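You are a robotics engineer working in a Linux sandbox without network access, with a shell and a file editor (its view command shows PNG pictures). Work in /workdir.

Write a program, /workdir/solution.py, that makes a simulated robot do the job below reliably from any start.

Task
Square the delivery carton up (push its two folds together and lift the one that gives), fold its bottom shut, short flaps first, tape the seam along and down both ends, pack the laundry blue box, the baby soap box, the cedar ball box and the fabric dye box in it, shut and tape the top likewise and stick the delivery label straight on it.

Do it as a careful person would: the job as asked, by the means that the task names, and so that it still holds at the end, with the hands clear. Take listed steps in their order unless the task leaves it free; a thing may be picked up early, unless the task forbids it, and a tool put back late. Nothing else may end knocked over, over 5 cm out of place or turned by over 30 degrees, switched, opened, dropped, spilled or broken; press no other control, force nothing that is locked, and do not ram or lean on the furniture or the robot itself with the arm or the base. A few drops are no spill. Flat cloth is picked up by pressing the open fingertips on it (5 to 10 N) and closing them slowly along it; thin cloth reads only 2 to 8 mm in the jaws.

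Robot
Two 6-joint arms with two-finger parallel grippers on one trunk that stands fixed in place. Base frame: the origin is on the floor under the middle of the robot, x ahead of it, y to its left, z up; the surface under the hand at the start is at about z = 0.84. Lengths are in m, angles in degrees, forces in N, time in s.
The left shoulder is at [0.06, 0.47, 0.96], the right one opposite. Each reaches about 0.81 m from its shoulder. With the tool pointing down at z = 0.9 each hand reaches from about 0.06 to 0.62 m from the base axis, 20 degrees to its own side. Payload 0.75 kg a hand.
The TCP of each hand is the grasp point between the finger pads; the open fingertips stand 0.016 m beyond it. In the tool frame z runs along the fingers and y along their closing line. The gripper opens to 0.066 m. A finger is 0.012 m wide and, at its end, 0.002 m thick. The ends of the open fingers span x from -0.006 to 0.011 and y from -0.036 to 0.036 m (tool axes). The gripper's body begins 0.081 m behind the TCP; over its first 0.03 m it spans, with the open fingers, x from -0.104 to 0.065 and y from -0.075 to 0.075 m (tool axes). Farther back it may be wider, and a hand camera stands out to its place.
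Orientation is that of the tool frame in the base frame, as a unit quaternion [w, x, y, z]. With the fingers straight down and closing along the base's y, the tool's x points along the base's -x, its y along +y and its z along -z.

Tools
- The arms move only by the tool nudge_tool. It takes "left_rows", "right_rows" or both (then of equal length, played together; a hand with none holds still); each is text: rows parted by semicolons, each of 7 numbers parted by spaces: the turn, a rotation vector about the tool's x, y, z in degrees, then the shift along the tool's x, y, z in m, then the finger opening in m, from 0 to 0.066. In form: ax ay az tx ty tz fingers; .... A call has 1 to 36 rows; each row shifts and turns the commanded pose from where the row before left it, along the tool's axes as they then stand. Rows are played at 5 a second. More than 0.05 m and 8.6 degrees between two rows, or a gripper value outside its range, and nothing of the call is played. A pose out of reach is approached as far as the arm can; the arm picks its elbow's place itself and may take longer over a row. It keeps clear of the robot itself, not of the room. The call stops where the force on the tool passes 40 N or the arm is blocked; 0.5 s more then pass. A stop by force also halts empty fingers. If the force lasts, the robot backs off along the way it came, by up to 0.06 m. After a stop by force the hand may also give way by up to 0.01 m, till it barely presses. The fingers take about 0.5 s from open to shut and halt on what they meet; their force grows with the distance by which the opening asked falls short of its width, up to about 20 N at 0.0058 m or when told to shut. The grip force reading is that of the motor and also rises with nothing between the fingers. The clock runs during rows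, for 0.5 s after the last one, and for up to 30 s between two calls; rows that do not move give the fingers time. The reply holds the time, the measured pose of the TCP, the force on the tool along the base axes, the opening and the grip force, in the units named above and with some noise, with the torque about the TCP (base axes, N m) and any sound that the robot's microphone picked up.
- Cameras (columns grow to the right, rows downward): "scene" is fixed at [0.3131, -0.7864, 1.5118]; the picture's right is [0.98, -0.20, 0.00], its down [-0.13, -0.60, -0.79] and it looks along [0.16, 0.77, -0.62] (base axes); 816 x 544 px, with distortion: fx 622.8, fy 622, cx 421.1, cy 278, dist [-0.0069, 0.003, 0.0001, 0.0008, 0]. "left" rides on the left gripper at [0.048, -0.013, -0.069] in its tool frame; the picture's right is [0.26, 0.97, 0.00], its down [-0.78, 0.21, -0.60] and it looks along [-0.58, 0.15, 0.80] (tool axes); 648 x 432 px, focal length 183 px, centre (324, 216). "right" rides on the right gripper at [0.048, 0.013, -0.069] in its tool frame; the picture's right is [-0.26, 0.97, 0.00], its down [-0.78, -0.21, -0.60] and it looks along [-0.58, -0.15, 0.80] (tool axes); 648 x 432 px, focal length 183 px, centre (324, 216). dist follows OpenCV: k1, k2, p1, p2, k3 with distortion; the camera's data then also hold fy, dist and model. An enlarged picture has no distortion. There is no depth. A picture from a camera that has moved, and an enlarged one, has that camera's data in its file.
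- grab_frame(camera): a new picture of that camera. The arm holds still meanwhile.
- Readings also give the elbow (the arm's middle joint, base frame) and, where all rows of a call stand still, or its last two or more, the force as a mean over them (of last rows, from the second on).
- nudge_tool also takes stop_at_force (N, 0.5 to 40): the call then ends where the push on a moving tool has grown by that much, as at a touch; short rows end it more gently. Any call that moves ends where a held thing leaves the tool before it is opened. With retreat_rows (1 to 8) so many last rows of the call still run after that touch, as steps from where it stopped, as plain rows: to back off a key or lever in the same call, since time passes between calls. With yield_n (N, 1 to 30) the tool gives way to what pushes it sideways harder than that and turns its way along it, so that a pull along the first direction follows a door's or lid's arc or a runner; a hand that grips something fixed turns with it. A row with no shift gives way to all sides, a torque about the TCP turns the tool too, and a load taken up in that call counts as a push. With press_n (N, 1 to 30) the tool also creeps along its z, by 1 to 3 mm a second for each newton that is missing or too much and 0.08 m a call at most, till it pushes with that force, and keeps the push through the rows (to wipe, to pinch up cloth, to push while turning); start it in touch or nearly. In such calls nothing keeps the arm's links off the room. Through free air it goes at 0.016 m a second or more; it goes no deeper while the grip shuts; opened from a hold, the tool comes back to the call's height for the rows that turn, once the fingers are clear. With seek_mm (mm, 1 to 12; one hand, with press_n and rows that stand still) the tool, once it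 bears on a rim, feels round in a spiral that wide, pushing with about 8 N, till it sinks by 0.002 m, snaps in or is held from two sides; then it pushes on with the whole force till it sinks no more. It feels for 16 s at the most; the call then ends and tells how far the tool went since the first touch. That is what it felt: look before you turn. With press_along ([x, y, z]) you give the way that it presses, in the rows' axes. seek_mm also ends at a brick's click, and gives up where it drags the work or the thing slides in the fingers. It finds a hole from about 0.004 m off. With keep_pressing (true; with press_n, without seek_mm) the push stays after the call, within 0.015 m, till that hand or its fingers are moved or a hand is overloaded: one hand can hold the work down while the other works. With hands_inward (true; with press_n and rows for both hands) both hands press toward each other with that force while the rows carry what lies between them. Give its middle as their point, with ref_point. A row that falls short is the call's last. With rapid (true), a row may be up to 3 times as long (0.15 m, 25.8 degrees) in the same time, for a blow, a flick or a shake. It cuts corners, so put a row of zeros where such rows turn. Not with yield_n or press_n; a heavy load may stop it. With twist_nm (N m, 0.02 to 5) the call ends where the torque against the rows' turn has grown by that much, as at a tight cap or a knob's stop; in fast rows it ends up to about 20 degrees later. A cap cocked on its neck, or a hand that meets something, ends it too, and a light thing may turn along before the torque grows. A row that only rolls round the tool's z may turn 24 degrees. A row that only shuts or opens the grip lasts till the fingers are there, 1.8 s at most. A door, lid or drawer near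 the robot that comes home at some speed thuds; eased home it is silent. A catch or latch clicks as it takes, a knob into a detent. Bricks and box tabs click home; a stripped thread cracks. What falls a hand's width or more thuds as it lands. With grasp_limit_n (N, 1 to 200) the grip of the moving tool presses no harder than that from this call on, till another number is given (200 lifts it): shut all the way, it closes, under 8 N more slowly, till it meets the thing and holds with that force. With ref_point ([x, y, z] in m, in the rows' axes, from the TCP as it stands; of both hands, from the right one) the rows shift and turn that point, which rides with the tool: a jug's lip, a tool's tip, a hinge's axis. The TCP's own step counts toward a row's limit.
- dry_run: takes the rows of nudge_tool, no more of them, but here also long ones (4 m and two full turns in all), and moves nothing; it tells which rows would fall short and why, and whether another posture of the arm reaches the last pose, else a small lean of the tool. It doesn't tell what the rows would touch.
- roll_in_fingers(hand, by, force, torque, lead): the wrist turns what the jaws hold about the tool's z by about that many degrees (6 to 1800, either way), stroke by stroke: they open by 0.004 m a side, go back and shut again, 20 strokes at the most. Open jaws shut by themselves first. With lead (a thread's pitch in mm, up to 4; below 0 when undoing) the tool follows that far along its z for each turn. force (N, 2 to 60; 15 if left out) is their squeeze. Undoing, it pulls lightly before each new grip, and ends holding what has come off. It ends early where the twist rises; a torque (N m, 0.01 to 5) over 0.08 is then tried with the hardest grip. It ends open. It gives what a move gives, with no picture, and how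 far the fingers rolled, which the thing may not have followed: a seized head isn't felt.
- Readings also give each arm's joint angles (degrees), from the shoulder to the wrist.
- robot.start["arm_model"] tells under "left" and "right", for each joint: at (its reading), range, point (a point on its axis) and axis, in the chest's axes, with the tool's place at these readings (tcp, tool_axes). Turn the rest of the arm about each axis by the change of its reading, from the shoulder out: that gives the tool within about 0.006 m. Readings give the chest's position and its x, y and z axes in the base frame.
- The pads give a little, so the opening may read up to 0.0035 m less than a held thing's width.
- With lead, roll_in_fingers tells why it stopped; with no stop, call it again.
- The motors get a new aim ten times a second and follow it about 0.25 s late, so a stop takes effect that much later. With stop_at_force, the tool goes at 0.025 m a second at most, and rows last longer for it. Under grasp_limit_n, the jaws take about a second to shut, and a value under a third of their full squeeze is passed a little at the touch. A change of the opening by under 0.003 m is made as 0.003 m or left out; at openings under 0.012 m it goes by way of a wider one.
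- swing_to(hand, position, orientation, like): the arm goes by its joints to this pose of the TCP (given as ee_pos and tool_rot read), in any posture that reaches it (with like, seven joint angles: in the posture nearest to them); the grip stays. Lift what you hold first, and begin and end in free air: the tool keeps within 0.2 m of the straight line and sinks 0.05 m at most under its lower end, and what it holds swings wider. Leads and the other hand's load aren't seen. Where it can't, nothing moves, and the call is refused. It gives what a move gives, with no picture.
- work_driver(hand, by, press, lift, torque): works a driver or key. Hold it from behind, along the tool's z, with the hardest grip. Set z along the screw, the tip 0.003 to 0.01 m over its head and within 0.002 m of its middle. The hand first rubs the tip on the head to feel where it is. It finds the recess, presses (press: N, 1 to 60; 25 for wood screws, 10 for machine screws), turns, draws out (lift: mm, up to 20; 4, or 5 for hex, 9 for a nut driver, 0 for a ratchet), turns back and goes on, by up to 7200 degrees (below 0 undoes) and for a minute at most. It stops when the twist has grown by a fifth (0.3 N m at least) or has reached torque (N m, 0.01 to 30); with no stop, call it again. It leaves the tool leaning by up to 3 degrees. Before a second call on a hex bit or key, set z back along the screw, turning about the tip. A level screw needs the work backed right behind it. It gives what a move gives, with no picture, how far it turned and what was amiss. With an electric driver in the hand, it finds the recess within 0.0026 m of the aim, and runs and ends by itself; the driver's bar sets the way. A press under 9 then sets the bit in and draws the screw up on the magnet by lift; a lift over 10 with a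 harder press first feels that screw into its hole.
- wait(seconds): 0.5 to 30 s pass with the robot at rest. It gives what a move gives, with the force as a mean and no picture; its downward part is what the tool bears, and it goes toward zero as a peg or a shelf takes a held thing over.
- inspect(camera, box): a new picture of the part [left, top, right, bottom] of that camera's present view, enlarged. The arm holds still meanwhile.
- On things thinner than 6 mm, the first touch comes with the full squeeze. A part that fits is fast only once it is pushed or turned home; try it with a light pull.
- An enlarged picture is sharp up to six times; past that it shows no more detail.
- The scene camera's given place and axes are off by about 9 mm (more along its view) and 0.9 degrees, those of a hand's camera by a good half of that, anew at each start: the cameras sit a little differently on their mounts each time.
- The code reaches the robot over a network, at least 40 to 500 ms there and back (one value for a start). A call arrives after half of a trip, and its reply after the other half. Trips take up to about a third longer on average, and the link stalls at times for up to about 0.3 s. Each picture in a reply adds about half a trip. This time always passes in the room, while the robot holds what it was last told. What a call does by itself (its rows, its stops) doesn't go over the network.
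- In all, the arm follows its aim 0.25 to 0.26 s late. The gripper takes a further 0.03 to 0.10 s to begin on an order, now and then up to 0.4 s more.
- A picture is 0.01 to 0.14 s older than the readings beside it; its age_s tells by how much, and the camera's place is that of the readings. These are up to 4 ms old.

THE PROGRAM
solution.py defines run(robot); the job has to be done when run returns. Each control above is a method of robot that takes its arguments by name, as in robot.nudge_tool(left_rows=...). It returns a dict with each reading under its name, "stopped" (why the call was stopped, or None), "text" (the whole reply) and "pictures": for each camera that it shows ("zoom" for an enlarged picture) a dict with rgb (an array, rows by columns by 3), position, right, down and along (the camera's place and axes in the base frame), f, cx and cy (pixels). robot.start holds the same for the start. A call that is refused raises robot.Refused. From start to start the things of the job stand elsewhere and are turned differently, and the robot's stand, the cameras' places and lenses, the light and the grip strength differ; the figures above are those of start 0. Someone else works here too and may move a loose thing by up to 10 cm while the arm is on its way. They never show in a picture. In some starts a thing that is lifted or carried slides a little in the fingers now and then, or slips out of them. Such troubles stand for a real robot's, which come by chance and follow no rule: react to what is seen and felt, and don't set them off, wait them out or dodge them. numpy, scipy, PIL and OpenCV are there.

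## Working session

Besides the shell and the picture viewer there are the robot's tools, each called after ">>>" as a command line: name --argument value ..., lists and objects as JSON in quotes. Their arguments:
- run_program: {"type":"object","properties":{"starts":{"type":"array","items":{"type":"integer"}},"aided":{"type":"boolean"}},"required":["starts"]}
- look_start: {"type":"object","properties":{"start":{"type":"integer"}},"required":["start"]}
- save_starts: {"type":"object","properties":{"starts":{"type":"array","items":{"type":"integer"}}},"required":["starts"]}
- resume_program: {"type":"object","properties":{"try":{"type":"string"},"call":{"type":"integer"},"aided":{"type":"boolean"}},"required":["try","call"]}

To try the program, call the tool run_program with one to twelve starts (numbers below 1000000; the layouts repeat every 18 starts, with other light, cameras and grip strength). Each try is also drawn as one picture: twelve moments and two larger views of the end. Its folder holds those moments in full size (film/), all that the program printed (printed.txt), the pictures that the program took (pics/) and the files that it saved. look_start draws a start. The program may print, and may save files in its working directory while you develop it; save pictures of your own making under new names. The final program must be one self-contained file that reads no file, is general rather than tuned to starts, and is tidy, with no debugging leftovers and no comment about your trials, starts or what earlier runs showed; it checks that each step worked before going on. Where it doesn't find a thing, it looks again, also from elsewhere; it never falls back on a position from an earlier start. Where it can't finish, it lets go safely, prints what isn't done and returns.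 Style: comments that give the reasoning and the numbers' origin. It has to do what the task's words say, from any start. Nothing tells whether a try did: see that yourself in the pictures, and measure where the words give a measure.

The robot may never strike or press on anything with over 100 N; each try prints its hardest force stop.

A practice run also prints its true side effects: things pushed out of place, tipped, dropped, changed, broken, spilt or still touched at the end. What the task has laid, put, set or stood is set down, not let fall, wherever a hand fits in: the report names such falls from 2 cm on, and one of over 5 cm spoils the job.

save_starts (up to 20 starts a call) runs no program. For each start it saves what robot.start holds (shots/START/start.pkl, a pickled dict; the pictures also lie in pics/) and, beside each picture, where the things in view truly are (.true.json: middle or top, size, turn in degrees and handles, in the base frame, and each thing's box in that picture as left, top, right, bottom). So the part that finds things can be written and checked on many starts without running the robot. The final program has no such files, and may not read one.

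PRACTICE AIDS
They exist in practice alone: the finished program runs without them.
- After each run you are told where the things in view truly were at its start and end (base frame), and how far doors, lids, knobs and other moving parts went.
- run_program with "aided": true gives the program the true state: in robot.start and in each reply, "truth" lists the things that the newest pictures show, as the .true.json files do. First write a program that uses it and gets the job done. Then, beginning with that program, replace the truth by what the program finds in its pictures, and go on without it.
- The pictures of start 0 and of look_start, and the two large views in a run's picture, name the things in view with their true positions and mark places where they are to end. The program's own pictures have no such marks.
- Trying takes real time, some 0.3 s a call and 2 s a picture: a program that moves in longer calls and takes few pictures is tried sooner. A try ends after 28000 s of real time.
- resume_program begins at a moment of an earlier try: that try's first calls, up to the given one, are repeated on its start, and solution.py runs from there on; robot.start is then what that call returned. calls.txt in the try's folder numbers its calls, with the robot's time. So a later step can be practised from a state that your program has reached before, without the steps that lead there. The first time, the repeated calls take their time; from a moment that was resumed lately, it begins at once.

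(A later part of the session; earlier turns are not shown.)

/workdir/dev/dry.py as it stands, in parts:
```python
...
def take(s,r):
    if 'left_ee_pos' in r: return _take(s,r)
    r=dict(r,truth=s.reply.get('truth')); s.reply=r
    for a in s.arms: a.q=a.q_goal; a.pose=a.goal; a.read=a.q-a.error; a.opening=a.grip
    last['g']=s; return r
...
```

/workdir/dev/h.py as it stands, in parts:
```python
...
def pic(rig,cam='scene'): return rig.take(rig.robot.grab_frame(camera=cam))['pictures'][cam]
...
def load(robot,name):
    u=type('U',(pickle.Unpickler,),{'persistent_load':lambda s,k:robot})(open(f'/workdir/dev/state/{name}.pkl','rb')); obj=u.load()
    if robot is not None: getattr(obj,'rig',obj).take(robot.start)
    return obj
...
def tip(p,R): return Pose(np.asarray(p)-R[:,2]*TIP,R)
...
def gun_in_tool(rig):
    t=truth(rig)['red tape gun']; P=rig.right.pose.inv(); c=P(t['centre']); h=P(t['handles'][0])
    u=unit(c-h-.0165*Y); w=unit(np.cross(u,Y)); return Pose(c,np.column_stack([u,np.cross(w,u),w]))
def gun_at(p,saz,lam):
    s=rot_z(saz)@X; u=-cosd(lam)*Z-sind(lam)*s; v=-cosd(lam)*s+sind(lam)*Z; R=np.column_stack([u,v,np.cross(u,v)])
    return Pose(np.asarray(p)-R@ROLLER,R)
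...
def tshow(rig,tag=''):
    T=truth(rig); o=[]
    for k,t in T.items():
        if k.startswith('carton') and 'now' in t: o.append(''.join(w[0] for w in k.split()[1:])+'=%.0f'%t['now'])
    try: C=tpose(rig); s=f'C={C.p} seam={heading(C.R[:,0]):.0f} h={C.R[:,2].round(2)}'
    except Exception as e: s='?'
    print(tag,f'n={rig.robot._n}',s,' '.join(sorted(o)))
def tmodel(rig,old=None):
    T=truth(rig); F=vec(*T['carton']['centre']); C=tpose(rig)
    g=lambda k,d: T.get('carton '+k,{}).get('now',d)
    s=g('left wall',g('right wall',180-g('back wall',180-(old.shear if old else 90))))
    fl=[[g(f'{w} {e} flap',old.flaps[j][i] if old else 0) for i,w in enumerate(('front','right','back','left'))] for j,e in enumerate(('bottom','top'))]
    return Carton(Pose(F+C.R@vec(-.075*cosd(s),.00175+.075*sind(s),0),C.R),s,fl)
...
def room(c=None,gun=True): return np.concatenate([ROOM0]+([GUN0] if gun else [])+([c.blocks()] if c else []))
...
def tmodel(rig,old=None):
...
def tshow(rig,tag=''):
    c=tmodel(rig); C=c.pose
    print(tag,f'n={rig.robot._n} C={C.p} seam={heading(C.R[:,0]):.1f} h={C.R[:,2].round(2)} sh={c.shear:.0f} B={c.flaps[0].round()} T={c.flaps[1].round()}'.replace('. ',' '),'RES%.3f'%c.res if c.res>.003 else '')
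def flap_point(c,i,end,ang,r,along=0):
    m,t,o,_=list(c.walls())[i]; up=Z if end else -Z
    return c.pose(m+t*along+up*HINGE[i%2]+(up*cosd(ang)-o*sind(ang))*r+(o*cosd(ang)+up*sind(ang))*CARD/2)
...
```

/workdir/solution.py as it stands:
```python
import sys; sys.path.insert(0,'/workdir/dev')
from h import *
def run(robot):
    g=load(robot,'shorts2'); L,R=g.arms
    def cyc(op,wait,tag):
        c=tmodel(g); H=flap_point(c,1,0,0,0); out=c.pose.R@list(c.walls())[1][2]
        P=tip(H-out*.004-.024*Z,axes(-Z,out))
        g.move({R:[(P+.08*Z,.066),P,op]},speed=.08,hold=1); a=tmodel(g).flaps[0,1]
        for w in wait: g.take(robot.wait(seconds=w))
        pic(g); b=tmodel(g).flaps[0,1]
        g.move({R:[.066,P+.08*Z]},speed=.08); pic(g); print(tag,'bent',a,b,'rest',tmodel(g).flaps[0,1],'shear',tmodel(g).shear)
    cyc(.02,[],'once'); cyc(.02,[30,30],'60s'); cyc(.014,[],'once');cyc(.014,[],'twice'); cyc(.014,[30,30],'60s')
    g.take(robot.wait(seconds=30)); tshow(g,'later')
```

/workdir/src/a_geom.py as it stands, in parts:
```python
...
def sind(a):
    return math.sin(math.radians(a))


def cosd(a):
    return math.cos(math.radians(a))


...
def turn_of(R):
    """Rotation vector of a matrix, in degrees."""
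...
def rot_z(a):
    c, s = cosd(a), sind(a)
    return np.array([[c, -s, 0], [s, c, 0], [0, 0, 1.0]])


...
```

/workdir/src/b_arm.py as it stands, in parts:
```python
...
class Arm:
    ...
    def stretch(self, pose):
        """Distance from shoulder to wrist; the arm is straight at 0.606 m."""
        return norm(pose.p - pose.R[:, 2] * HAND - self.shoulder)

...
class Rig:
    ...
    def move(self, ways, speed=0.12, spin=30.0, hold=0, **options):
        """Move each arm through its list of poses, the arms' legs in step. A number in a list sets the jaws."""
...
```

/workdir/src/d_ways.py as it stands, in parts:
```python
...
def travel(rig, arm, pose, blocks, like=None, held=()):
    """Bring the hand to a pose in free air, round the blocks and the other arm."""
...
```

```bash
cd /workdir; cat src/c_things.py src/d_ways.py dev/h.py dev/dry.py
```

```text
from b_arm import *
# ---------------------------------------------------------------- the things

TABLE = 0.84
CARD = 0.0035
LONG, WIDE, FLAP = 0.22, 0.15, 0.076  # the carton inside, and the length of its flaps
HINGE = (0.0505, 0.0467)  # the long and the short flaps' creases, from the middle of the walls
END, SIDE, LID = LONG / 2 + CARD, WIDE / 2 + CARD, HINGE[0] + CARD / 2  # half the shut carton's outside
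BOTTOM, TOP = 0, 1


class Carton:
    """Four walls and eight flaps. Its axes: x along the seam, z from bottom to top, from the middle of the walls.

    Walls count round from the one that starts on the table. `shear` is 2 degrees flat and 90 square;
    a flap is at 0 in line with its wall and at 90 shut."""

    def __init__(self, pose, shear=2.0, flaps=None):
        self.pose, self.shear = pose, shear
        self.flaps = np.zeros((2, 4)) if flaps is None else np.array(flaps, float)

    def walls(self):
        """Per wall: the middle of its card, its direction, its outward normal and its length."""
        side = vec(-cosd(self.shear), sind(self.shear), 0) * WIDE
        corners = [LONG / 2 * X - side / 2, -LONG / 2 * X - side / 2, -LONG / 2 * X + side / 2, LONG / 2 * X + side / 2]
        for a, b in zip(corners, corners[1:] + corners[:1]):
            along = unit(b - a)
            out = vec(-along[1], along[0], 0)
            yield (a + b) / 2 + out * CARD / 2, along, out, norm(b - a)

    def blocks(self):
        """Per wall three blocks: the wall, its bottom flap and its top flap."""
        parts = []
        for i, (middle, along, out, length) in enumerate(self.walls()):
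            parts.append(block(middle, (length, CARD, 2 * HINGE[i % 2]), np.column_stack([along, out, Z])))
            for end, up in ((BOTTOM, -Z), (TOP, Z)):
                c, s = cosd(self.flaps[end, i]), sind(self.flaps[end, i])
                parts.append(block(middle + up * HINGE[i % 2] + (up * c - out * s) * FLAP / 2,
                                   (length - 2 * CARD, CARD, FLAP),
                                   np.column_stack([along, out * c + up * s, up * c - out * s])))
        return self.pose(np.array(parts))
from c_things import *
# ---------------------------------------------------------------- ways through the room


def gap_to(arm, q, blocks, held=()):
    """How near the arm, and the points it holds (tool axes), come to any of the blocks."""
    joints, tool = arm.frames(q)
    elbow, wrist = joints[2][0], joints[4][0]
    near = blocks[distances(np.array([tool.p, wrist, (elbow + wrist) / 2]), blocks).min(1) < (0.35 if len(held) else 0.2)]
    if not len(near):
        return 0.06
    hand = arm.points(tool) if not len(held) else np.concatenate([arm.points(tool), tool(held)])
    # The forearm and the wrist count as a chain of balls.
    chain = np.concatenate([np.linspace(elbow, wrist, 9), np.linspace(wrist, tool.ahead(-0.13).p, 3)])
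    radius = np.r_[[0.05], [0.035] * 5, [0.05] * 4, 0.04, 0.035]
    return min(distances(hand, near).min(), (distances(chain, near) - radius).min(), 0.06)


def find_way(arm, start, end, blocks, held=(), clear=0.025):
    """Joint postures from start to end, such that the straight joint moves between them are free."""
    ends = [(q, arm.forward(q), min(clear, gap_to(arm, q, blocks, held) - 0.003)) for q in (start, end)]
    reach = vec(0.6, 0.6, 0.45, 0.2, 0.22, 0.11) * math.pi / 180  # how far a degree of each joint moves the hand

    def free(a, b):
        count = 2 + int(np.abs(a - b) @ reach / 0.02)
        for k in sorted(range(1, count), key=lambda k: -(k & -k)):
            q = a + (b - a) * k / count
            need = min([clear] + [gap + 0.15 * (np.abs(q - at) @ reach) for at, _, gap in ends])
            if gap_to(arm, q, blocks, held) < need:
                return False
        # swing_to refuses a way that strays 0.2 m from the straight line or sinks 0.05 m under its ends.
        p, r = arm.forward(a).p, arm.forward(b).p
        between = [(k, arm.forward(a + (b - a) * k).p) for k in (0.25, 0.5, 0.75)]
        return all(norm(m - p - (r - p) * k) < 0.17 and m[2] > min(p[2], r[2]) - 0.035 for k, m in between)

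    if free(start, end):
        return [end]
    # Postures drawn back and up from each end, then ever more scattered ones, are tried as stations.
    random = np.random.default_rng(0)
    trees = [[(start, [])], [(end, [])]]
    for attempt in range(400):
        side = attempt % 2
        root, path = trees[side][random.integers(len(trees[side])) if attempt > 12 else 0]
        pose = arm.forward(root)
        if attempt < 12:
            back, up = ((0.06, 0.06), (0, 0.1), (0.1, 0), (0.1, 0.15), (0, 0.22), (0.2, 0.2))[attempt // 2]
            q = arm.posture(pose.ahead(-back) + up * Z, root)
        else:
            q = arm.posture(pose + random.normal(0, 0.07, 3) + 0.05 * Z, root)
            if q is not None and attempt % 4 > 1:
                q = q + (trees[1 - side][0][0] - q) * vec(1, 0, 0, 1, 1, 1) * random.random(6)
        if q is None or len(path) > 2 or gap_to(arm, q, blocks, held) < clear or not free(root, q):
            continue
        trees[side].append((q, path + [q]))
        for other, rest in sorted(trees[1 - side], key=lambda node: len(node[1]))[:8]:
            if free(q, other):
                first, second = (path + [q], rest) if side == 0 else (rest, path + [q])
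                return first + second[::-1] + [end]
    return None


def travel(rig, arm, pose, blocks, like=None, held=()):
    """Bring the hand to a pose in free air, round the blocks and the other arm."""
    other = rig.arms[arm is rig.left]
    blocks = np.concatenate([blocks, other.solid(other.q)])
    postures = arm.postures(pose, 2.0)
    if like is not None:
        postures = sorted(postures, key=lambda q: np.abs(q - like).sum())[:1]
    for end in sorted(postures, key=lambda q: np.abs(q - arm.q).sum()):
        way = find_way(arm, arm.q, end, blocks, held)
        if way:
            for q in way:
                rig.swing(arm, arm.forward(q), q)
            return
    raise Trouble(f'the {arm.name} hand has no free way to {pose.p.round(3)}')
import sys,pickle,os,json,glob,time
sys.path.insert(0,'/workdir/src')
for _m in sorted(glob.glob('/workdir/src/[a-z]_*.py')): exec('from %s import *'%os.path.basename(_m)[:-3])
np.set_printoptions(precision=3,suppress=True,linewidth=170)
def truth(rig): return {t['name'].replace('delivery ',''):t for t in rig.reply.get('truth') or []}
def show(rig,tag,*arms):
    for a in arms or rig.arms:
        print(f'{tag} n={rig.robot._n} {a.name[0]} p={a.pose.p} err={((a.pose.p-a.goal.p)*1000).round(1)} F={a.force.round(0)} op={a.opening}'.replace('  ',' '))
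def tcarton(rig,tag=''):
    T=truth(rig); o=[]
    for k,t in T.items():
        if k.startswith('carton') and 'now' in t: o.append(''.join(w[0] for w in k.split()[1:])+'=%.0f'%t['now'])
    c=T.get('carton'); i=T.get('carton inside')
    print(tag,'carton',c and (c['centre'],c['yaw'],c['tilt']),'in',i and (i['top'],i['yaw']),' '.join(sorted(o)))
def tthing(rig,name,tag=''):
    t=truth(rig).get(name); print(tag,name,t and [t.get(k) for k in('centre','yaw','tilt','handles','size')])
def pic(rig,cam='scene'): return rig.take(rig.robot.grab_frame(camera=cam))['pictures'][cam]
def zoomat(rig,P,half=80,cam='scene',ref=None):
    ref=ref or rig.scene_pic; d=np.asarray(P)-ref['position']; z=d@ref['along']
    u,v=ref['cx']+ref['f']*(d@ref['right'])/z,ref['cy']+ref['f']*(d@ref['down'])/z; H,W=ref['rgb'].shape[:2]
    u=np.clip(u,half*1.5,W-half*1.5); v=np.clip(v,half,H-half)
    return rig.take(rig.robot.inspect(camera=cam,box=[int(u-half*1.5),int(v-half),int(u+half*1.5),int(v+half)]))['pictures']['zoom']
class _P(pickle.Pickler):
    def persistent_id(s,o): return 'robot' if type(o).__name__=='Robot' else None
def save(obj,name,rig=None):
    rig=rig or getattr(obj,'rig',obj)
    _P(open(f'/workdir/dev/state/{name}.pkl','wb')).dump(obj); print('saved',name,os.path.basename(os.getcwd()),'call',rig.robot._n)
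def load(robot,name):
    u=type('U',(pickle.Unpickler,),{'persistent_load':lambda s,k:robot})(open(f'/workdir/dev/state/{name}.pkl','rb')); obj=u.load()
    if robot is not None: getattr(obj,'rig',obj).take(robot.start)
    return obj
def loadpic(path):
    d=json.load(open(path.replace('.png','.json'))); d={k:(np.array(v) if isinstance(v,list) else v) for k,v in d.items()}
    d['rgb']=cv2.imread(path)[:,:,::-1].copy(); return d
def rig0(robot):
    rig=Rig(robot); rig.scene_pic=robot.start['pictures']['scene']
    rig.left.error=vec(1.61,-.87,.7,-5.06,.1,.64); rig.right.error=vec(.57,-.93,1.17,-.99,-1.71,-1.75); rig.take(robot.start)
    for a in rig.arms: rig.adopt(a)
    return rig
def tip(p,R): return Pose(np.asarray(p)-R[:,2]*TIP,R)
def tgun(rig,tag=''):
    t=truth(rig).get('red tape gun')
    if not t: print(tag,'gun unseen'); return
    a=rig.right; P=a.pose.inv(); print(tag,'gun',t['centre'],t['yaw'],t['tilt'],'in tool: c',(P(t['centre'])*1000).round(),'h',(P(t['handles'][0])*1000).round(),'op',a.opening)
ROLLER=vec(.141,-.0495,0)
def gun_in_tool(rig):
    t=truth(rig)['red tape gun']; P=rig.right.pose.inv(); c=P(t['centre']); h=P(t['handles'][0])
    u=unit(c-h-.0165*Y); w=unit(np.cross(u,Y)); return Pose(c,np.column_stack([u,np.cross(w,u),w]))
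def gun_at(p,saz,lam):
    s=rot_z(saz)@X; u=-cosd(lam)*Z-sind(lam)*s; v=-cosd(lam)*s+sind(lam)*Z; R=np.column_stack([u,v,np.cross(u,v)])
    return Pose(np.asarray(p)-R@ROLLER,R)
def tpose(rig):
    """carton frame from truth: x toward left wall, y toward back wall, z toward top; origin = middle of the walls when square"""
    T=truth(rig); F=vec(*T['carton']['centre']); I=vec(*T['carton inside']['top'])
    h=-unit(next(vec(*t['axis']) for k,t in T.items() if k.endswith('wall') and 'axis' in t))
    w=unit((I-F)-h*(h@(I-F))); return Pose(F+w*.0768,np.column_stack([np.cross(w,h),w,h]))
def tshow(rig,tag=''):
    T=truth(rig); o=[]
    for k,t in T.items():
        if k.startswith('carton') and 'now' in t: o.append(''.join(w[0] for w in k.split()[1:])+'=%.0f'%t['now'])
    try: C=tpose(rig); s=f'C={C.p} seam={heading(C.R[:,0]):.0f} h={C.R[:,2].round(2)}'
    except Exception as e: s='?'
    print(tag,f'n={rig.robot._n}',s,' '.join(sorted(o)))
def tmodel(rig,old=None):
    T=truth(rig); F=vec(*T['carton']['centre']); C=tpose(rig)
    g=lambda k,d: T.get('carton '+k,{}).get('now',d)
    s=g('left wall',g('right wall',180-g('back wall',180-(old.shear if old else 90))))
    fl=[[g(f'{w} {e} flap',old.flaps[j][i] if old else 0) for i,w in enumerate(('front','right','back','left'))] for j,e in enumerate(('bottom','top'))]
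    return Carton(Pose(F+C.R@vec(-.075*cosd(s),.00175+.075*sind(s),0),C.R),s,fl)
ROOM0=np.array([span((.29,1.1),(-.9,.9),(.7,.84)),span((-.3,.2),(-.7,.7),(.7,.833)),span((.316,.656),(.029,.249),(.84,.851)),span((.33,.467),(.043,.23),(.84,.889)),
   span((.51,.652),(.082,.202),(.84,.926)),block((.75,-.2,.96),(.02,.5,.34),rot_y(35)),span((.31,.65),(-.575,-.415),(.84,.851))])
GUN0=np.array([span((.31,.62),(-.54,-.40),(.85,.91))])
def room(c=None,gun=True): return np.concatenate([ROOM0]+([GUN0] if gun else [])+([c.blocks()] if c else []))
WN=('front','right','back','left')
def tmodel(rig,old=None):
    T=truth(rig); old=old or getattr(rig,'tc',None)
    g=lambda k,d: T.get('carton '+k,{}).get('now',d)
    s=g('left wall',g('right wall',180-g('back wall',180-(old.shear if old else 90))))
    fl=[[g(f'{w} {e} flap',old.flaps[j][i] if old else 0) for i,w in enumerate(WN)] for j,e in enumerate(('bottom','top'))]
    c=Carton(Pose(),s,fl); M=c.blocks().mean(1); A=[];B=[];U=[];V=[]; W=list(c.walls())
    for i,w in enumerate(WN):
        for j,n in enumerate((f'carton {w} wall' if i else 'carton',f'carton {w} bottom flap',f'carton {w} top flap')):
            if n in T:
                A.append(M[3*i+j]); B.append(T[n]['centre'])
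                if 'axis' in T[n]: U.append(-Z if j==0 else W[i][1]*(-1 if j==1 else 1)); V.append(T[n]['axis'])
    if len(A)<2: return old
    A,B=np.array(A),np.array(B); H=(B-B.mean(0)).T@(A-A.mean(0))+np.array(V).T@np.array(U)*.002
    u,_,vt=np.linalg.svd(H); Rr=u@np.diag([1,1,np.linalg.det(u@vt)])@vt
    c.pose=Pose(B.mean(0)-Rr@A.mean(0),Rr); c.res=np.abs(c.pose(A)-B).max(); rig.tc=c; return c
def tpose(rig): return tmodel(rig).pose
def tshow(rig,tag=''):
    c=tmodel(rig); C=c.pose
    print(tag,f'n={rig.robot._n} C={C.p} seam={heading(C.R[:,0]):.1f} h={C.R[:,2].round(2)} sh={c.shear:.0f} B={c.flaps[0].round()} T={c.flaps[1].round()}'.replace('. ',' '),'RES%.3f'%c.res if c.res>.003 else '')
def flap_point(c,i,end,ang,r,along=0):
    m,t,o,_=list(c.walls())[i]; up=Z if end else -Z
    return c.pose(m+t*along+up*HINGE[i%2]+(up*cosd(ang)-o*sind(ang))*r+(o*cosd(ang)+up*sind(ang))*CARD/2)
def best_aim(arm,stages,azs,dips,rolls,opening=0,top=4,smax=.585):
    """stages: list of (tip point, blocks for body, blocks for fingers)"""
    out=[]; F=finger_points(opening); F=F[F[:,2]<0]
    for az,dip,roll in itertools.product(azs,dips,rolls):
        Rr=aim(az,dip,roll); P=[tip(p,Rr) for p,_,_ in stages]
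        if max(arm.stretch(p) for p in P)>smax: continue
        qs=arm.postures(P[0],8)
        qs=[q for q in qs if all((lambda r: r is not None and np.abs(r-q).max()<45 and abs(r[4])>12)(arm.posture(p,q)) for p in P)]
        if not qs: continue
        gap=min(min(distances(p(arm.body),b).min(),distances(p(F),f).min()+.004) for p,(_,b,f) in zip(P,stages))
        out.append((round(float(gap),4),int(az),int(dip),int(roll),qs[0].round()))
    out.sort(key=lambda t:-t[0]); return out[:top]
def heard(rig): return [l for l in rig.reply.get('text','').split('\n') if l.startswith(('heard','stop','pressed'))]
"""kinematic dry run of solution.py from a saved state: catches reach errors; prints nothing of the program unless -v"""
import sys,io,contextlib,traceback; sys.path.insert(0,'/workdir/dev')
import h; from h import *
class Robot:
    _n=0; start={}
    class Refused(Exception): pass
    def __getattr__(s,k):
        if k.startswith('__'): raise AttributeError(k)
        def f(**kw):
            s._n+=1; return {'stopped':None,'text':'','pictures':{c:h._scene for c in('scene','left','right','zoom')},'dry':1}
        return f
h._scene=loadpic('/workdir/start0/pics/000_scene.png')
_take=Rig.take; last={}
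def take(s,r):
    if 'left_ee_pos' in r: return _take(s,r)
    r=dict(r,truth=s.reply.get('truth')); s.reply=r
    for a in s.arms: a.q=a.q_goal; a.pose=a.goal; a.read=a.q-a.error; a.opening=a.grip
    last['g']=s; return r
Rig.take=take
_swing=Rig.swing
def swing(s,*a,**k): _swing(s,*a,**k); take(s,s.reply)
Rig.swing=swing
h.save=lambda *a,**k:None
ns={}; buf=io.StringIO()
try:
    with contextlib.redirect_stdout(sys.stdout if '-v' in sys.argv else buf):
        exec(compile(open('/workdir/solution.py').read(),'solution.py','exec'),ns); ns['run'](Robot())
    print('dry ok')
except Exception as e:
    tb=[f for f in traceback.extract_tb(e.__traceback__)]
    print('DRY FAIL',repr(e),[(f.filename.split('/')[-1],f.lineno) for f in tb[1:]])
    if last: print([a.q.round() for a in last['g'].arms])
```

```bash
cd /workdir; for r in 030 039 042 043 050 054; do echo "=== $r"; cat runs/${r}_start0/solution.py; done; cat runs/039_start0/calls.txt | head -70 | cut -c1-110
```

```text
=== 030
import sys; sys.path.insert(0,'/workdir/dev')
from h import *
def run(robot):
    g=rig0(robot); L,R=g.arms; g.scene_pic=loadpic('/workdir/start0/pics/000_scene.png')
    g.move({L:L.goal+vec(-.04,0,.08),R:R.goal+vec(0,-.03,.05)}); pic(g); tshow(g)
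    c=tmodel(g); C=c.pose
    travel(g,L,Pose((.3,.2,1.1),aim(-40,45)),room(c))
    m=list(c.walls())[2][0]
    RR=axes(C.R[:,2],C.R[:,1])
    G=tip(C(m+Z*(-.0505+.009)),RR)
    travel(g,R,G.ahead(-.11),room(c)); g.settle(R); print(R.q)
    g.move({R:(G,.04)}); g.settle(R); show(g,'at',R); pic(g,'right'); tshow(g)
    g.move({R:0.0},hold=2); show(g,'shut',R); tshow(g); pic(g); save(g,'pinch')
    s0=c.shear
    def at(s,dy,dz=0): return G+vec(0,dy-.15*(cosd(s)-cosd(s0)),.15*(sind(s)-sind(s0))+dz)
    g.move({R:at(s0,0,.015)},speed=.05); tshow(g,'up')
    g.move({R:at(s0,-.09,.015)}); tshow(g,'right')
    g.move({R:at(s0,-.09)},speed=.05); tshow(g,'down')
    for s1,s2 in ((s0,110),(110,130),(130,146),(146,120),(120,90)):
        g.move({R:[at(s,-.09,-.004) for s in np.linspace(s1,s2,8)]},speed=.08); show(g,str(s2),R); tshow(g)
    pic(g); save(g,'bent')
=== 039
import sys; sys.path.insert(0,'/workdir/dev')
from h import *
def run(robot):
    g=load(robot,'bent'); L,R=g.arms
    c=tmodel(g); hold=R.pose.inv()*c.pose; C0=c.pose
    R.load=(.1,hold.p)
    C1=C0+vec(-.02,.03,.06)
    g.move({R:C1*hold.inv()})
    D=rot_z(-90)@np.diag([1.,-1,-1])
    C2=Pose((.41,-.13,1.0),D)
    q1=R.posture(C2*hold.inv(),R.q)
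    way=[R.forward(q) for q in np.linspace(R.q_goal,q1,14)]
    way=[p+Z*max(0,.87-Carton(p*hold,90).blocks()[...,2].min()) for p in way]
    g.move({R:way},speed=.15); pic(g); tshow(g,'turned')
    if robot.start: hold=R.pose.inv()*tpose(g)
    C2=Pose((.41,-.13,.9665),D)
    g.move({R:[(C2+.02*Z)*hold.inv(),(C2-.001*Z)*hold.inv()]},speed=.06)
    R.load=None
    g.move({R:.03},hold=2)
    g.move({R:R.goal.ahead(-.10)}); pic(g); tshow(g); save(g,'stood')
    c=tmodel(g) if robot.start else Carton(C2,90); I={L:1,R:3}
    def at(a,ang):
        RR=aim(-90*a.side,np.interp(ang,[0,90,140],[20,55,72]))
        return tip(flap_point(c,I[a],0,ang,np.interp(ang,[0,30,90,120],[.06,.06,.045,.035])),RR)
    for a in (R,L):
        travel(g,a,at(a,-20)+.03*Z,room(c))
    g.move({a:(at(a,-20),.066) for a in g.arms}); a0=-20
    def go(a0,a1,**k): g.move({a:[at(a,x) for x in np.linspace(a0,a1,2+abs(a1-a0)//6)] for a in g.arms},speed=.08,**k)
    for a1,back in ((-5,None),(10,None),(20,None),(30,None),(45,-10),(70,-5),(90,0),(115,15),(140,30)):
        go(a0,a1); tshow(g,f'at {a1}'); print('    ',L.force,R.force,[((a.pose.p-a.goal.p)*1000).round() for a in g.arms]); a0=a1
        if a1 in(45,90,140): pic(g)
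        if abs(tmodel(g).shear-90)>20: return
        if back is not None: go(a1,back,hold=3); tshow(g,'  back'); a0=back
    pic(g)
=== 042
import sys; sys.path.insert(0,'/workdir/dev')
from h import *
def run(robot):
    g=load(robot,'shorts2'); L,R=g.arms
    c=tmodel(g); real=bool(robot.start)
    H=flap_point(c,1,0,0,0); out=c.pose.R@list(c.walls())[1][2]
    P=tip(H-out*.004-.022*Z,axes(-Z,out))
    g.move({R:[P+.09*Z,P]},speed=.06); tshow(g,'down')
    g.move({R:.0},hold=2); tshow(g,f'op {R.opening}')
    g.move({R:[.066,P+.11*Z]},speed=.08); pic(g); tshow(g,'back'); c=tmodel(g) if real else c
    save(g,'shorts3')
    I={L:0,R:2}
    def at(a,ang):
        RR=aim(-90*a.side,np.interp(ang,[0,90],[20,45]))
        return tip(flap_point(c,I[a],0,ang,np.interp(ang,[0,30,90],[.06,.06,.045])),RR)-Z*np.interp(ang,[30,90],[0,.012 if a is L else .006])
    for a in (R,L): travel(g,a,at(a,-20)+.03*Z,room(c))
    g.move({a:(at(a,-20),.066) for a in g.arms}); a0=-20
    for a1 in (10,30,60,90):
        g.move({a:[at(a,x) for x in np.linspace(a0,a1,2+abs(a1-a0)//6)] for a in g.arms},speed=.08); a0=a1
        tshow(g,f'at {a1}'); print('    ',L.force,R.force,[((a.pose.p-a.goal.p)*1000).round() for a in g.arms])
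    pic(g); save(g,'longs')
=== 043
import sys; sys.path.insert(0,'/workdir/dev')
from h import *
def run(robot):
    g=load(robot,'longs'); L,R=g.arms
    c=tmodel(g); C=c.pose.p; lid=C[2]+LID
    RL=aim(-75,30)
    g.move({L:[tip(vec(C[0]-.02,C[1]+.015,lid-.016),RL),tip(vec(C[0]-.04,C[1]-.012,lid-.022),RL)],R:[R.goal,R.goal+.015*-Y]},speed=.04); tshow(g,'slid'); show(g,'')
    g.move({R:R.goal+.06*Z-.03*Y},speed=.05); tshow(g,'right off'); show(g,'',L); pic(g,'left')
    G=Pose((.463,-.471,.88),rot_z(4))
    p=G((-.052,-.0165,-.004)); RR=aim(4,90)
    travel(g,R,Pose(p+.08*Z,RR),room(c),like=vec(0,0,90,0,90,0)); g.settle(R)
    g.move({R:Pose(p,RR)},speed=.06); g.settle(R)
    g.move({R:0.0},hold=2)
    p=p+vec(-.14,0,0)
    g.move({R:Pose(p,RR)},speed=.06); tgun(g,'slid')
    g.move({R:0.05},hold=1)
    p=p+rot_z(4)@vec(-.02,0,0)
    g.move({R:[Pose(p,RR),Pose(p-.038*Z,RR)]},speed=.05); g.settle(R)
    g.move({R:0.0},hold=3); tgun(g,'shut')
    R.load=(.35,vec(-.09,0,-.04))
    g.move({R:Pose(p+.12*Z,RR)},speed=.06)
    g.move({R:Pose((.33,-.42,1.14),aim(20,90))},speed=.15)
    for roll in (45,90,135,180):
        g.move({R:Pose((.42,-.28,1.26),aim(60,np.interp(roll,[0,90,180],[90,40,0]),roll))},speed=.15)
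    g.move({R:Pose((.48,-.13,1.30),aim(90,0,170))},speed=.15); tgun(g,'hang'); print(R.q)
    pic(g); tshow(g); save(g,'gun1')
=== 050
import sys; sys.path.insert(0,'/workdir/dev')
from h import *
def run(robot):
    g=load(robot,'tape2'); L,R=g.arms
    c=tmodel(g); C=c.pose.p; lid=C[2]+LID; r=.0125; s=-X
    G=gun_in_tool(load(None,'gun1'))
    def T(x,z,nang,lam,F):
        n=cosd(nang)*Z+sind(nang)*s
        P=gun_at(vec(C[0]+x,C[1]-.001,lid+z)+n*r,180,lam); grip=P((-.072,-.0165,0))
        tau=np.cross(P(ROLLER)-grip,n*F)+np.cross(P((.02,0,0))-grip,-3.4*Z)*.5
        w=P.R[:,2]; return (P*G.inv()).turned(-w*(w@tau)*8,grip)-n*F/800
    def look(tag):
        c=tmodel(g); Gn=gun_in_tool(g); gp=R.pose*Gn; ro=gp(ROLLER)-vec(*c.pose.p[:2],lid)
        print(tag,'C',(c.pose.p-C)*1000//1,'roller',(ro*1000).round(),'gun',turn_of(Gn.R@G.R.T).round(1),'tool',turn_of(R.goal.R.T@R.pose.R).round(1),'err',((R.pose.p-R.goal.p)*1000).round(),R.opening,heard(g))
    look('')
    g.move({R:T(-END+.008,0,0,45,4)},speed=.03); look('edge')
    g.move({R:T(-END,.025,0,42,0)},speed=.05)
    g.swing(R,T(-END,.025,0,66,0),vec(88,-22,134,28,-21,85)); look('swung')
    for n,lam in ((0,66),(30,70),(60,78),(90,85)):
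        g.move({R:T(-END,0,n,lam,4)},speed=.05); look(f'corner {n}')
    for F,z in ((4,-.008),(6,-.008),(6,-.02),(6,-.035),(6,-.05),(6,-.065)):
        g.move({R:T(-END,z,90,85,F)},speed=.03); look(f'wall {F} {z}')
    zoomat(g,vec(C[0]-END,C[1],lid),50); save(g,'tape3')
    for d in (.02,.04,.06,.08):
        g.move({R:T(-END-d,-.065,90,85,0)},speed=.03); look(f'off {d}')
    
    g.move({L:L.goal+.08*Z}); g.swing(R,Pose((.3,-.35,1.2),aim(60,0,110)))
    travel(g,L,Pose((.2,-.03,1.03),aim(-50,35,180)),room(tmodel(g),0)); pic(g,'left')
=== 054
import sys; sys.path.insert(0,'/workdir/dev')
from h import *
def run(robot):
    g=load(robot,'shorts2'); L,R=g.arms
    def cyc(op,wait,tag):
        c=tmodel(g); H=flap_point(c,1,0,0,0); out=c.pose.R@list(c.walls())[1][2]
        P=tip(H-out*.004-.024*Z,axes(-Z,out))
        g.move({R:[(P+.08*Z,.066),P,op]},speed=.08,hold=1); a=tmodel(g).flaps[0,1]
        for w in wait: g.take(robot.wait(seconds=w))
        pic(g); b=tmodel(g).flaps[0,1]
        g.move({R:[.066,P+.08*Z]},speed=.08); pic(g); print(tag,'bent',a,b,'rest',tmodel(g).flaps[0,1],'shear',tmodel(g).shear)
    cyc(.02,[],'once'); cyc(.02,[30,30],'60s'); cyc(.014,[],'once');cyc(.014,[],'twice'); cyc(.014,[30,30],'60s')
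    g.take(robot.wait(seconds=30)); tshow(g,'later')
1 2.8 s swing_to
2 4.5 s swing_to
3 5.9 s nudge_tool
4 7.3 s nudge_tool
5 8.3 s nudge_tool
6 8.4 s inspect
7 9.6 s nudge_tool
8 9.7 s inspect
9 9.8 s grab_frame
10 11.7 s nudge_tool
11 13.5 s nudge_tool
12 15.5 s nudge_tool
13 15.6 s grab_frame
14 17.5 s nudge_tool
15 19.4 s nudge_tool
16 21.2 s nudge_tool
17 23.0 s nudge_tool
18 23.1 s grab_frame
19 26.6 s nudge_tool
20 28.2 s nudge_tool
21 29.8 s nudge_tool
22 35.4 s nudge_tool
23 37.3 s nudge_tool
24 37.4 s grab_frame
25 40.5 s nudge_tool
26 42.1 s nudge_tool
27 43.6 s nudge_tool
28 45.3 s nudge_tool
29 45.4 s grab_frame
30 47.1 s nudge_tool
31 47.2 s grab_frame
32 48.4 s swing_to
33 51.0 s swing_to
34 53.2 s swing_to
35 56.2 s swing_to
36 57.2 s swing_to
37 58.8 s nudge_tool
38 58.9 s grab_frame
39 60.8 s nudge_tool
40 60.8 s grab_frame
41 61.9 s nudge_tool
42 63.3 s nudge_tool
43 64.3 s nudge_tool
44 66.5 s nudge_tool
45 68.7 s nudge_tool
46 70.8 s nudge_tool
47 73.0 s nudge_tool
48 75.2 s nudge_tool
49 75.3 s grab_frame
50 76.8 s nudge_tool
51 84.6 s nudge_tool
52 85.8 s nudge_tool
53 85.8 s grab_frame
54 87.1 s nudge_tool
55 88.7 s nudge_tool
56 90.3 s nudge_tool
57 90.3 s grab_frame
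58 92.7 s swing_to
59 94.2 s swing_to
60 95.3 s swing_to
61 96.6 s swing_to
62 99.1 s swing_to
63 100.3 s nudge_tool
64 101.7 s nudge_tool
65 103.2 s nudge_tool
66 104.5 s nudge_tool
67 105.8 s nudge_tool
68 107.2 s nudge_tool
69 107.3 s grab_frame
70 110.8 s nudge_tool
```

View /workdir/start0/pics/000_scene.png

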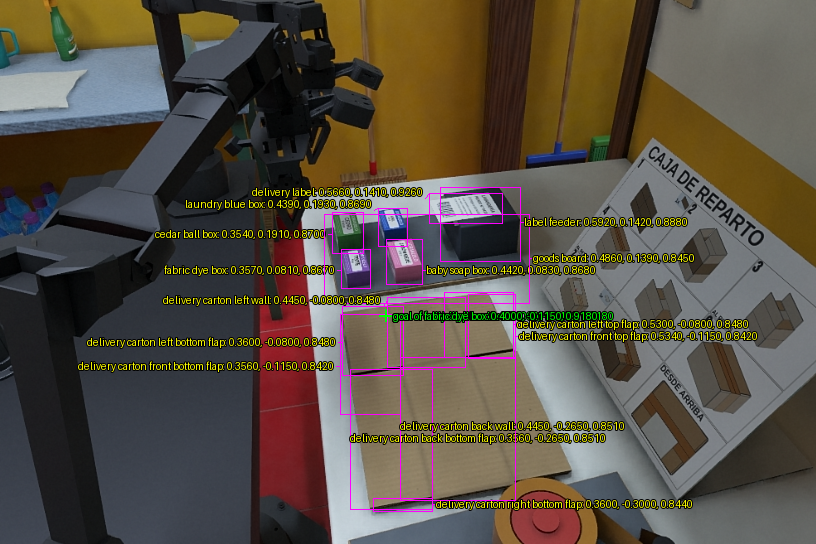

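```bash
cd /workdir; cat > solution.py <<'EOF'
import sys; sys.path.insert(0,'/workdir/dev')
from h import *
def run(robot):
    g=load(robot,'stood'); L,R=g.arms
    c=tmodel(g); I={L:1,R:3}
    def at(a,ang):
        RR=aim(-90*a.side,np.interp(ang,[0,90,140],[20,55,66]))
        return tip(flap_point(c,I[a],0,ang,np.interp(ang,[0,30,90,120],[.06,.06,.045,.035])),RR)
    for a in (R,L):
        travel(g,a,at(a,-20)+.03*Z,room(c))
    g.move({a:(at(a,-20),.066) for a in g.arms}); a0=-20
    def go(a0,a1,**k): g.move({a:[at(a,x) for x in np.linspace(a0,a1,2+abs(a1-a0)//6)] for a in g.arms},speed=.08,**k)
    for a1,w in ((120,0),(120,30),(120,60),(120,120),(130,30),(130,60),(140,30)):
        go(a0,a1); tshow(g,f'at {a1}')
        for k in range(w//30): g.take(robot.wait(seconds=30))
        if w: pic(g); tshow(g,f'  after {w}')
        a0=45
        go(a1,a0,hold=3); tshow(g,'  back')
    pic(g)
EOF
python3 dev/dry.py
```

```text
dry ok
```

>>> resume_program --try "039_start0" --call 57 --aided true

```text
start 0: the program ran to its end; ended at 495 s after 38 calls; force stops 0; side effects: none; picture: runs/055_start0/film.png
truly, at the start (base frame, m): laundry blue box middle [0.439, 0.193, 0.869], turned -89.0 degrees; delivery carton inside top [0.4, -0.115, 0.918], turned -90.0 degrees; baby soap box middle [0.442, 0.083, 0.868], turned -89.0 degrees; cedar ball box middle [0.354, 0.191, 0.87], turned -89.0 degrees; fabric dye box middle [0.357, 0.081, 0.867], turned -89.0 degrees; delivery label middle [0.566, 0.141, 0.926], turned -89.0 degrees; delivery carton left bottom flap middle [0.36, -0.08, 0.848], turned to 0.0 degrees (shut 90.0, open 0.0); goods board middle [0.486, 0.139, 0.845], turned -89.0 degrees; delivery carton front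 bottom flap middle [0.356, -0.115, 0.842], turned to 0.0 degrees (shut 90.0, open 0.0); delivery carton left wall middle [0.445, -0.08, 0.848], turned to 2.0 degrees (shut 90.0, open 0.0); delivery carton back bottom flap middle [0.356, -0.265, 0.851], turned to 0.0 degrees (shut 90.0, open 0.0); label feeder middle [0.592, 0.142, 0.888], turned -89.0 degrees; delivery carton right bottom flap middle [0.36, -0.3, 0.844], turned to -0.0 degrees (shut 90.0, open 0.0); delivery carton back wall middle [0.445, -0.265, 0.851], turned to 178.0 degrees (shut 90.0, open 0.0); delivery carton left top flap middle [0.53, -0.08, 0.848], turned to 0.0 degrees (shut 90.0, open 0.0); delivery carton front top flap middle [0.534, -0.115, 0.842], turned to 0.0 degrees (shut 90.0, open 0.0)
truly, at the end (base frame, m): delivery carton middle [0.489, -0.13, 0.966], turned 92.0 degrees; laundry blue box middle [0.439, 0.193, 0.869], turned -89.0 degrees; delivery carton inside top [0.412, -0.132, 1.011], turned 92.0 degrees; baby soap box middle [0.442, 0.084, 0.868], turned -88.0 degrees; cedar ball box middle [0.354, 0.191, 0.87], turned -89.0 degrees; fabric dye box middle [0.357, 0.081, 0.867], turned -89.0 degrees; delivery label middle [0.566, 0.141, 0.926], turned -89.0 degrees; delivery carton left bottom flap middle [0.416, -0.203, 1.014], turned to 88.8 degrees (shut 90.0, open 0.0); delivery carton right bottom flap middle [0.408, -0.056, 1.014], turned to 89.3 degrees (shut 90.0, open 0.0); delivery carton left wall middle [0.415, -0.241, 0.966], turned to 87.4 degrees (shut 90.0, open 0.0); delivery carton right wall middle [0.409, -0.017, 0.966], turned to 87.4 degrees (shut 90.0, open 0.0); delivery carton front bottom flap middle [0.489, -0.13, 1.055], turned to -0.9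 degrees (shut 90.0, open 0.0); delivery carton back bottom flap middle [0.335, -0.128, 1.055], turned to 0.1 degrees (shut 90.0, open 0.0); delivery carton back wall middle [0.335, -0.128, 0.966], turned to 92.6 degrees (shut 90.0, open 0.0); delivery carton left top flap middle [0.415, -0.24, 0.882], turned to 0.8 degrees (shut 90.0, open 0.0); delivery carton front top flap middle [0.488, -0.13, 0.878], turned to 0.9 degrees (shut 90.0, open 0.0)
truly, parts that move: delivery carton left bottom flap turns from 90 (shut) to 0 (open) degrees: 0 at the start, 0 to 144.5 on the way, 88.8 at the end; delivery carton front bottom flap turns from 90 (shut) to 0 (open) degrees: 0 at the start, -0.9 to 0.4 on the way, -0.9 at the end; delivery carton left wall turns from 90 (shut) to 0 (open) degrees: 2 at the start, 2 to 135 on the way, 87.4 at the end; delivery carton back bottom flap turns from 90 (shut) to 0 (open) degrees: 0 at the start, 0 to 1.2 on the way, 0.1 at the end; delivery carton right bottom flap turns from 90 (shut) to 0 (open) degrees: -0 at the start, -0 to 144.7 on the way, 89.3 at the end; delivery carton back wall turns from 90 (shut) to 0 (open) degrees: 178 at the start, 45 to 178 on the way, 92.6 at the end; delivery carton left top flap turns from 90 (shut) to 0 (open) degrees: 0 at the start, 0 to 1.3 on the way, 0.8 at the end; delivery carton front top flap turns from 90 (shut) to 0 (open) degrees: 0 at the start, -0.1 to 0.9 on the way, 0.9 at the end
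at 120 n=8 C=[ 0.409 -0.133  0.966] seam=-88.5 h=[ 0  0 -1.] sh=88 B=[  0 118   1 104.] T=[ 0 -0 -1  1.] 
  back n=9 C=[ 0.411 -0.132  0.966] seam=-88.6 h=[ 0 -0 -1.] sh=88 B=[ 0 62  1 55.] T=[ 0 -0 -1  1.] 
at 120 n=10 C=[ 0.411 -0.132  0.966] seam=-88.6 h=[ 0  0 -1.] sh=88 B=[  0 118   0 110.] T=[ 0 -0 -1  1.] 
  after 30 n=12 C=[ 0.411 -0.131  0.966] seam=-88.5 h=[-0  0 -1.] sh=88 B=[  0 118   0 111.] T=[ 0 -0  0  1.] 
  back n=13 C=[ 0.411 -0.131  0.966] seam=-88.6 h=[-0  0 -1.] sh=88 B=[  0 118   1  66.] T=[ 0 -0  0  1.] 
at 120 n=14 C=[ 0.41  -0.131  0.966] seam=-88.5 h=[-0  0 -1.] sh=88 B=[  0 118   0 109.] T=[ 0 -0  1  1.] 
  after 60 n=17 C=[ 0.41  -0.131  0.966] seam=-88.5 h=[-0  0 -1.] sh=88 B=[  0 118   0 110.] T=[ 0 -0  1  1.] 
  back n=18 C=[ 0.411 -0.13   0.966] seam=-88.7 h=[-0  0 -1.] sh=87 B=[ -0 118   0  66.] T=[ 0 -0  0  1.] 
at 120 n=19 C=[ 0.41  -0.13   0.966] seam=-88.6 h=[ 0  0 -1.] sh=87 B=[ -0 118   0 111.] T=[-0 -0  1  1.] 
  after 120 n=24 C=[ 0.41  -0.13   0.966] seam=-88.6 h=[ 0  0 -1.] sh=87 B=[ -0 118   0 112.] T=[ 0 -0  1  1.] 
  back n=25 C=[ 0.41  -0.129  0.966] seam=-88.6 h=[ 0  0 -1.] sh=87 B=[ -0 118   0  67.] T=[ 0 -0  1  1.] 
at 130 n=26 C=[ 0.41  -0.129  0.966] seam=-88.6 h=[-0  0 -1.] sh=87 B=[ -0 118   0 137.] T=[ 0 -0  1  1.] 
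  after 30 n=28 C=[ 0.41  -0.129  0.966] seam=-88.8 h=[ 0  0 -1.] sh=87 B=[ -1 135   0 138.] T=[ 0 -0  1  1.] 
  back n=29 C=[ 0.411 -0.129  0.966] seam=-88.6 h=[ 0  0 -1.] sh=88 B=[-1 82  0 83.] T=[ 1 -0  1  1.] 
at 130 n=30 C=[ 0.411 -0.129  0.966] seam=-88.3 h=[ 0  0 -1.] sh=87 B=[ -1 134   0 142.] T=[ 1 -0  1  1.] 
  after 60 n=33 C=[ 0.411 -0.129  0.966] seam=-88.5 h=[ 0  0 -1.] sh=88 B=[ -1 138   0 143.] T=[ 1 -0  1  1.] 
  back n=34 C=[ 0.411 -0.129  0.966] seam=-88.4 h=[-0 -0 -1.] sh=88 B=[-1 82  0 87.] T=[ 1 -0  1  1.] 
at 140 n=35 C=[ 0.411 -0.129  0.966] seam=-88.3 h=[-0  0 -1.] sh=88 B=[ -1 144   0 144.] T=[ 1 -0  1  1.] 
  after 30 n=37 C=[ 0.412 -0.129  0.966] seam=-88.3 h=[ 0 -0 -1.] sh=87 B=[ -1 145   0 144.] T=[ 1 -0  0  1.] 
  back n=38 C=[ 0.412 -0.129  0.966] seam=-88.3 h=[ 0  0 -1.] sh=87 B=[-1 89  0 89.] T=[ 1 -0  0  1.]
```

```bash
cd /workdir
cat > dev/search1.py <<'EOF'
import sys; sys.path.insert(0,'/workdir/dev')
from h import *
L,R=Arm('left'),Arm('right')
G=gun_in_tool(load(None,'gun1')); print('G',G.p,turn_of(G.R))
def keys(C,s,lid):
    S=rot_z(s)@X; N=rot_z(s-90)@X; P=lambda a,n,z: vec(*C,lid+z)+S*a+N*n
    o={}
    o['R1']=max(R.stretch(tip(P(-.135,0,.05),aim(s,15))),R.stretch(tip(P(-.07,0,-.015),aim(s,50))))
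    o['L1']=max(L.stretch(tip(P(.135,0,.05),aim(s-180,15))),L.stretch(tip(P(.07,0,-.015),aim(s-180,48))))
    o['R2']=max(R.stretch(tip(P(e*.108,0,z),aim(s-90,d,0))) for e in(-1,1) for z,d in((-.03,80),(.04,80)))
    o['L2']=max(L.stretch(tip(P(.05,.1,.055),aim(s-185,25))),L.stretch(tip(P(.05,.03,-.01),aim(s-180,38))))
    o['L3']=L.stretch(tip(P(.04,0,-.02),aim(s-180,38)))
    o['R4s']=max(R.stretch(gun_at(P(-.126,0,z),s,l)*G.inv()) for z,l in((-.06,-50),(0,-50),(.012,-20),(.012,10)))
    o['R4e']=max(R.stretch(gun_at(P(a,0,z),s,l)*G.inv()) for a,z,l in((.11,.012,45),(.126,0,80),(.126,-.065,85),(.15,-.065,85)))
    o['R5']=R.stretch(tip(P(-.113,0,-.05),aim(s,15)))
    return o
for name,(dx,dy) in dict(l0=(0,0),l2=(.05,.05),l3=(0,.1),l4=(.1,-.05),l14=(.05,-.05)).items():
    edge=.27+dx; by=.03+dy; gy=-.415+dy
    for s in (100,110,120,135):
        best=None
        hx=END*abs(cosd(s))+SIDE*sind(s); hy=END*sind(s)+SIDE*abs(cosd(s))
        for cx in np.arange(edge+hx-.03,edge+hx+.04,.01):
            for cy in np.arange(by-hy-.012,gy+hy,-.01):
                a,b=keys((cx,cy),s,1.019),keys((cx,cy),s,.945); o={k:max(a[k],b[k]) for k in a}
                m=max(o.values())
                if best is None or m<best[0]: best=(m,cx,cy,o)
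        print(name,s,'%.3f C=(%.3f %.3f)'%best[:3],' '.join('%s=%.0f'%(k,v*1000) for k,v in best[3].items()))
EOF
python3 dev/search1.py
```

```text
G [-0.078  0.02  -0.026] [  -0.833 -167.911    0.088]
l0 100 0.604 C=(0.337 -0.237) R1=390 L1=588 R2=507 L2=603 L3=581 R4s=370 R4e=604 R5=349
l0 110 0.578 C=(0.353 -0.226) R1=449 L1=578 R2=507 L2=570 L3=571 R4s=385 R4e=570 R5=412
l0 120 0.553 C=(0.365 -0.190) R1=505 L1=553 R2=521 L2=536 L3=545 R4s=418 R4e=553 R5=470
l0 135 0.583 C=(0.376 -0.198) R1=583 L1=579 R2=509 L2=554 L3=572 R4s=496 R4e=455 R5=549
l2 100 0.626 C=(0.387 -0.227) R1=431 L1=602 R2=537 L2=626 L3=595 R4s=394 R4e=621 R5=395
l2 110 0.592 C=(0.403 -0.216) R1=494 L1=590 R2=537 L2=592 L3=584 R4s=414 R4e=583 R5=460
l2 120 0.564 C=(0.415 -0.180) R1=552 L1=564 R2=550 L2=551 L3=557 R4s=454 R4e=562 R5=520
l2 135 0.631 C=(0.426 -0.228) R1=631 L1=621 R2=538 L2=598 L3=615 R4s=546 R4e=427 R5=597
l3 100 0.654 C=(0.337 -0.187) R1=385 L1=546 R2=541 L2=567 L3=539 R4s=386 R4e=654 R5=341
l3 110 0.620 C=(0.353 -0.176) R1=443 L1=536 R2=541 L2=533 L3=528 R4s=400 R4e=620 R5=408
l3 120 0.572 C=(0.395 -0.170) R1=533 L1=547 R2=547 L2=533 L3=540 R4s=440 R4e=572 R5=500
l3 135 0.585 C=(0.376 -0.178) R1=585 L1=561 R2=516 L2=536 L3=554 R4s=493 R4e=475 R5=551
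l4 100 0.651 C=(0.437 -0.207) R1=473 L1=612 R2=576 L2=646 L3=606 R4s=427 R4e=651 R5=441
l4 110 0.611 C=(0.453 -0.196) R1=538 L1=599 R2=576 L2=611 L3=593 R4s=449 R4e=610 R5=508
l4 120 0.600 C=(0.465 -0.170) R1=600 L1=580 R2=582 L2=570 L3=573 R4s=493 R4e=576 R5=570
l4 135 0.679 C=(0.476 -0.228) R1=679 L1=640 R2=577 L2=619 L3=634 R4s=592 R4e=438 R5=647
l14 100 0.626 C=(0.387 -0.227) R1=431 L1=602 R2=537 L2=626 L3=595 R4s=394 R4e=621 R5=395
l14 110 0.592 C=(0.403 -0.216) R1=494 L1=590 R2=537 L2=592 L3=584 R4s=414 R4e=583 R5=460
l14 120 0.564 C=(0.415 -0.180) R1=552 L1=564 R2=550 L2=551 L3=557 R4s=454 R4e=562 R5=520
l14 135 0.631 C=(0.426 -0.228) R1=631 L1=621 R2=538 L2=598 L3=615 R4s=546 R4e=427 R5=597
```

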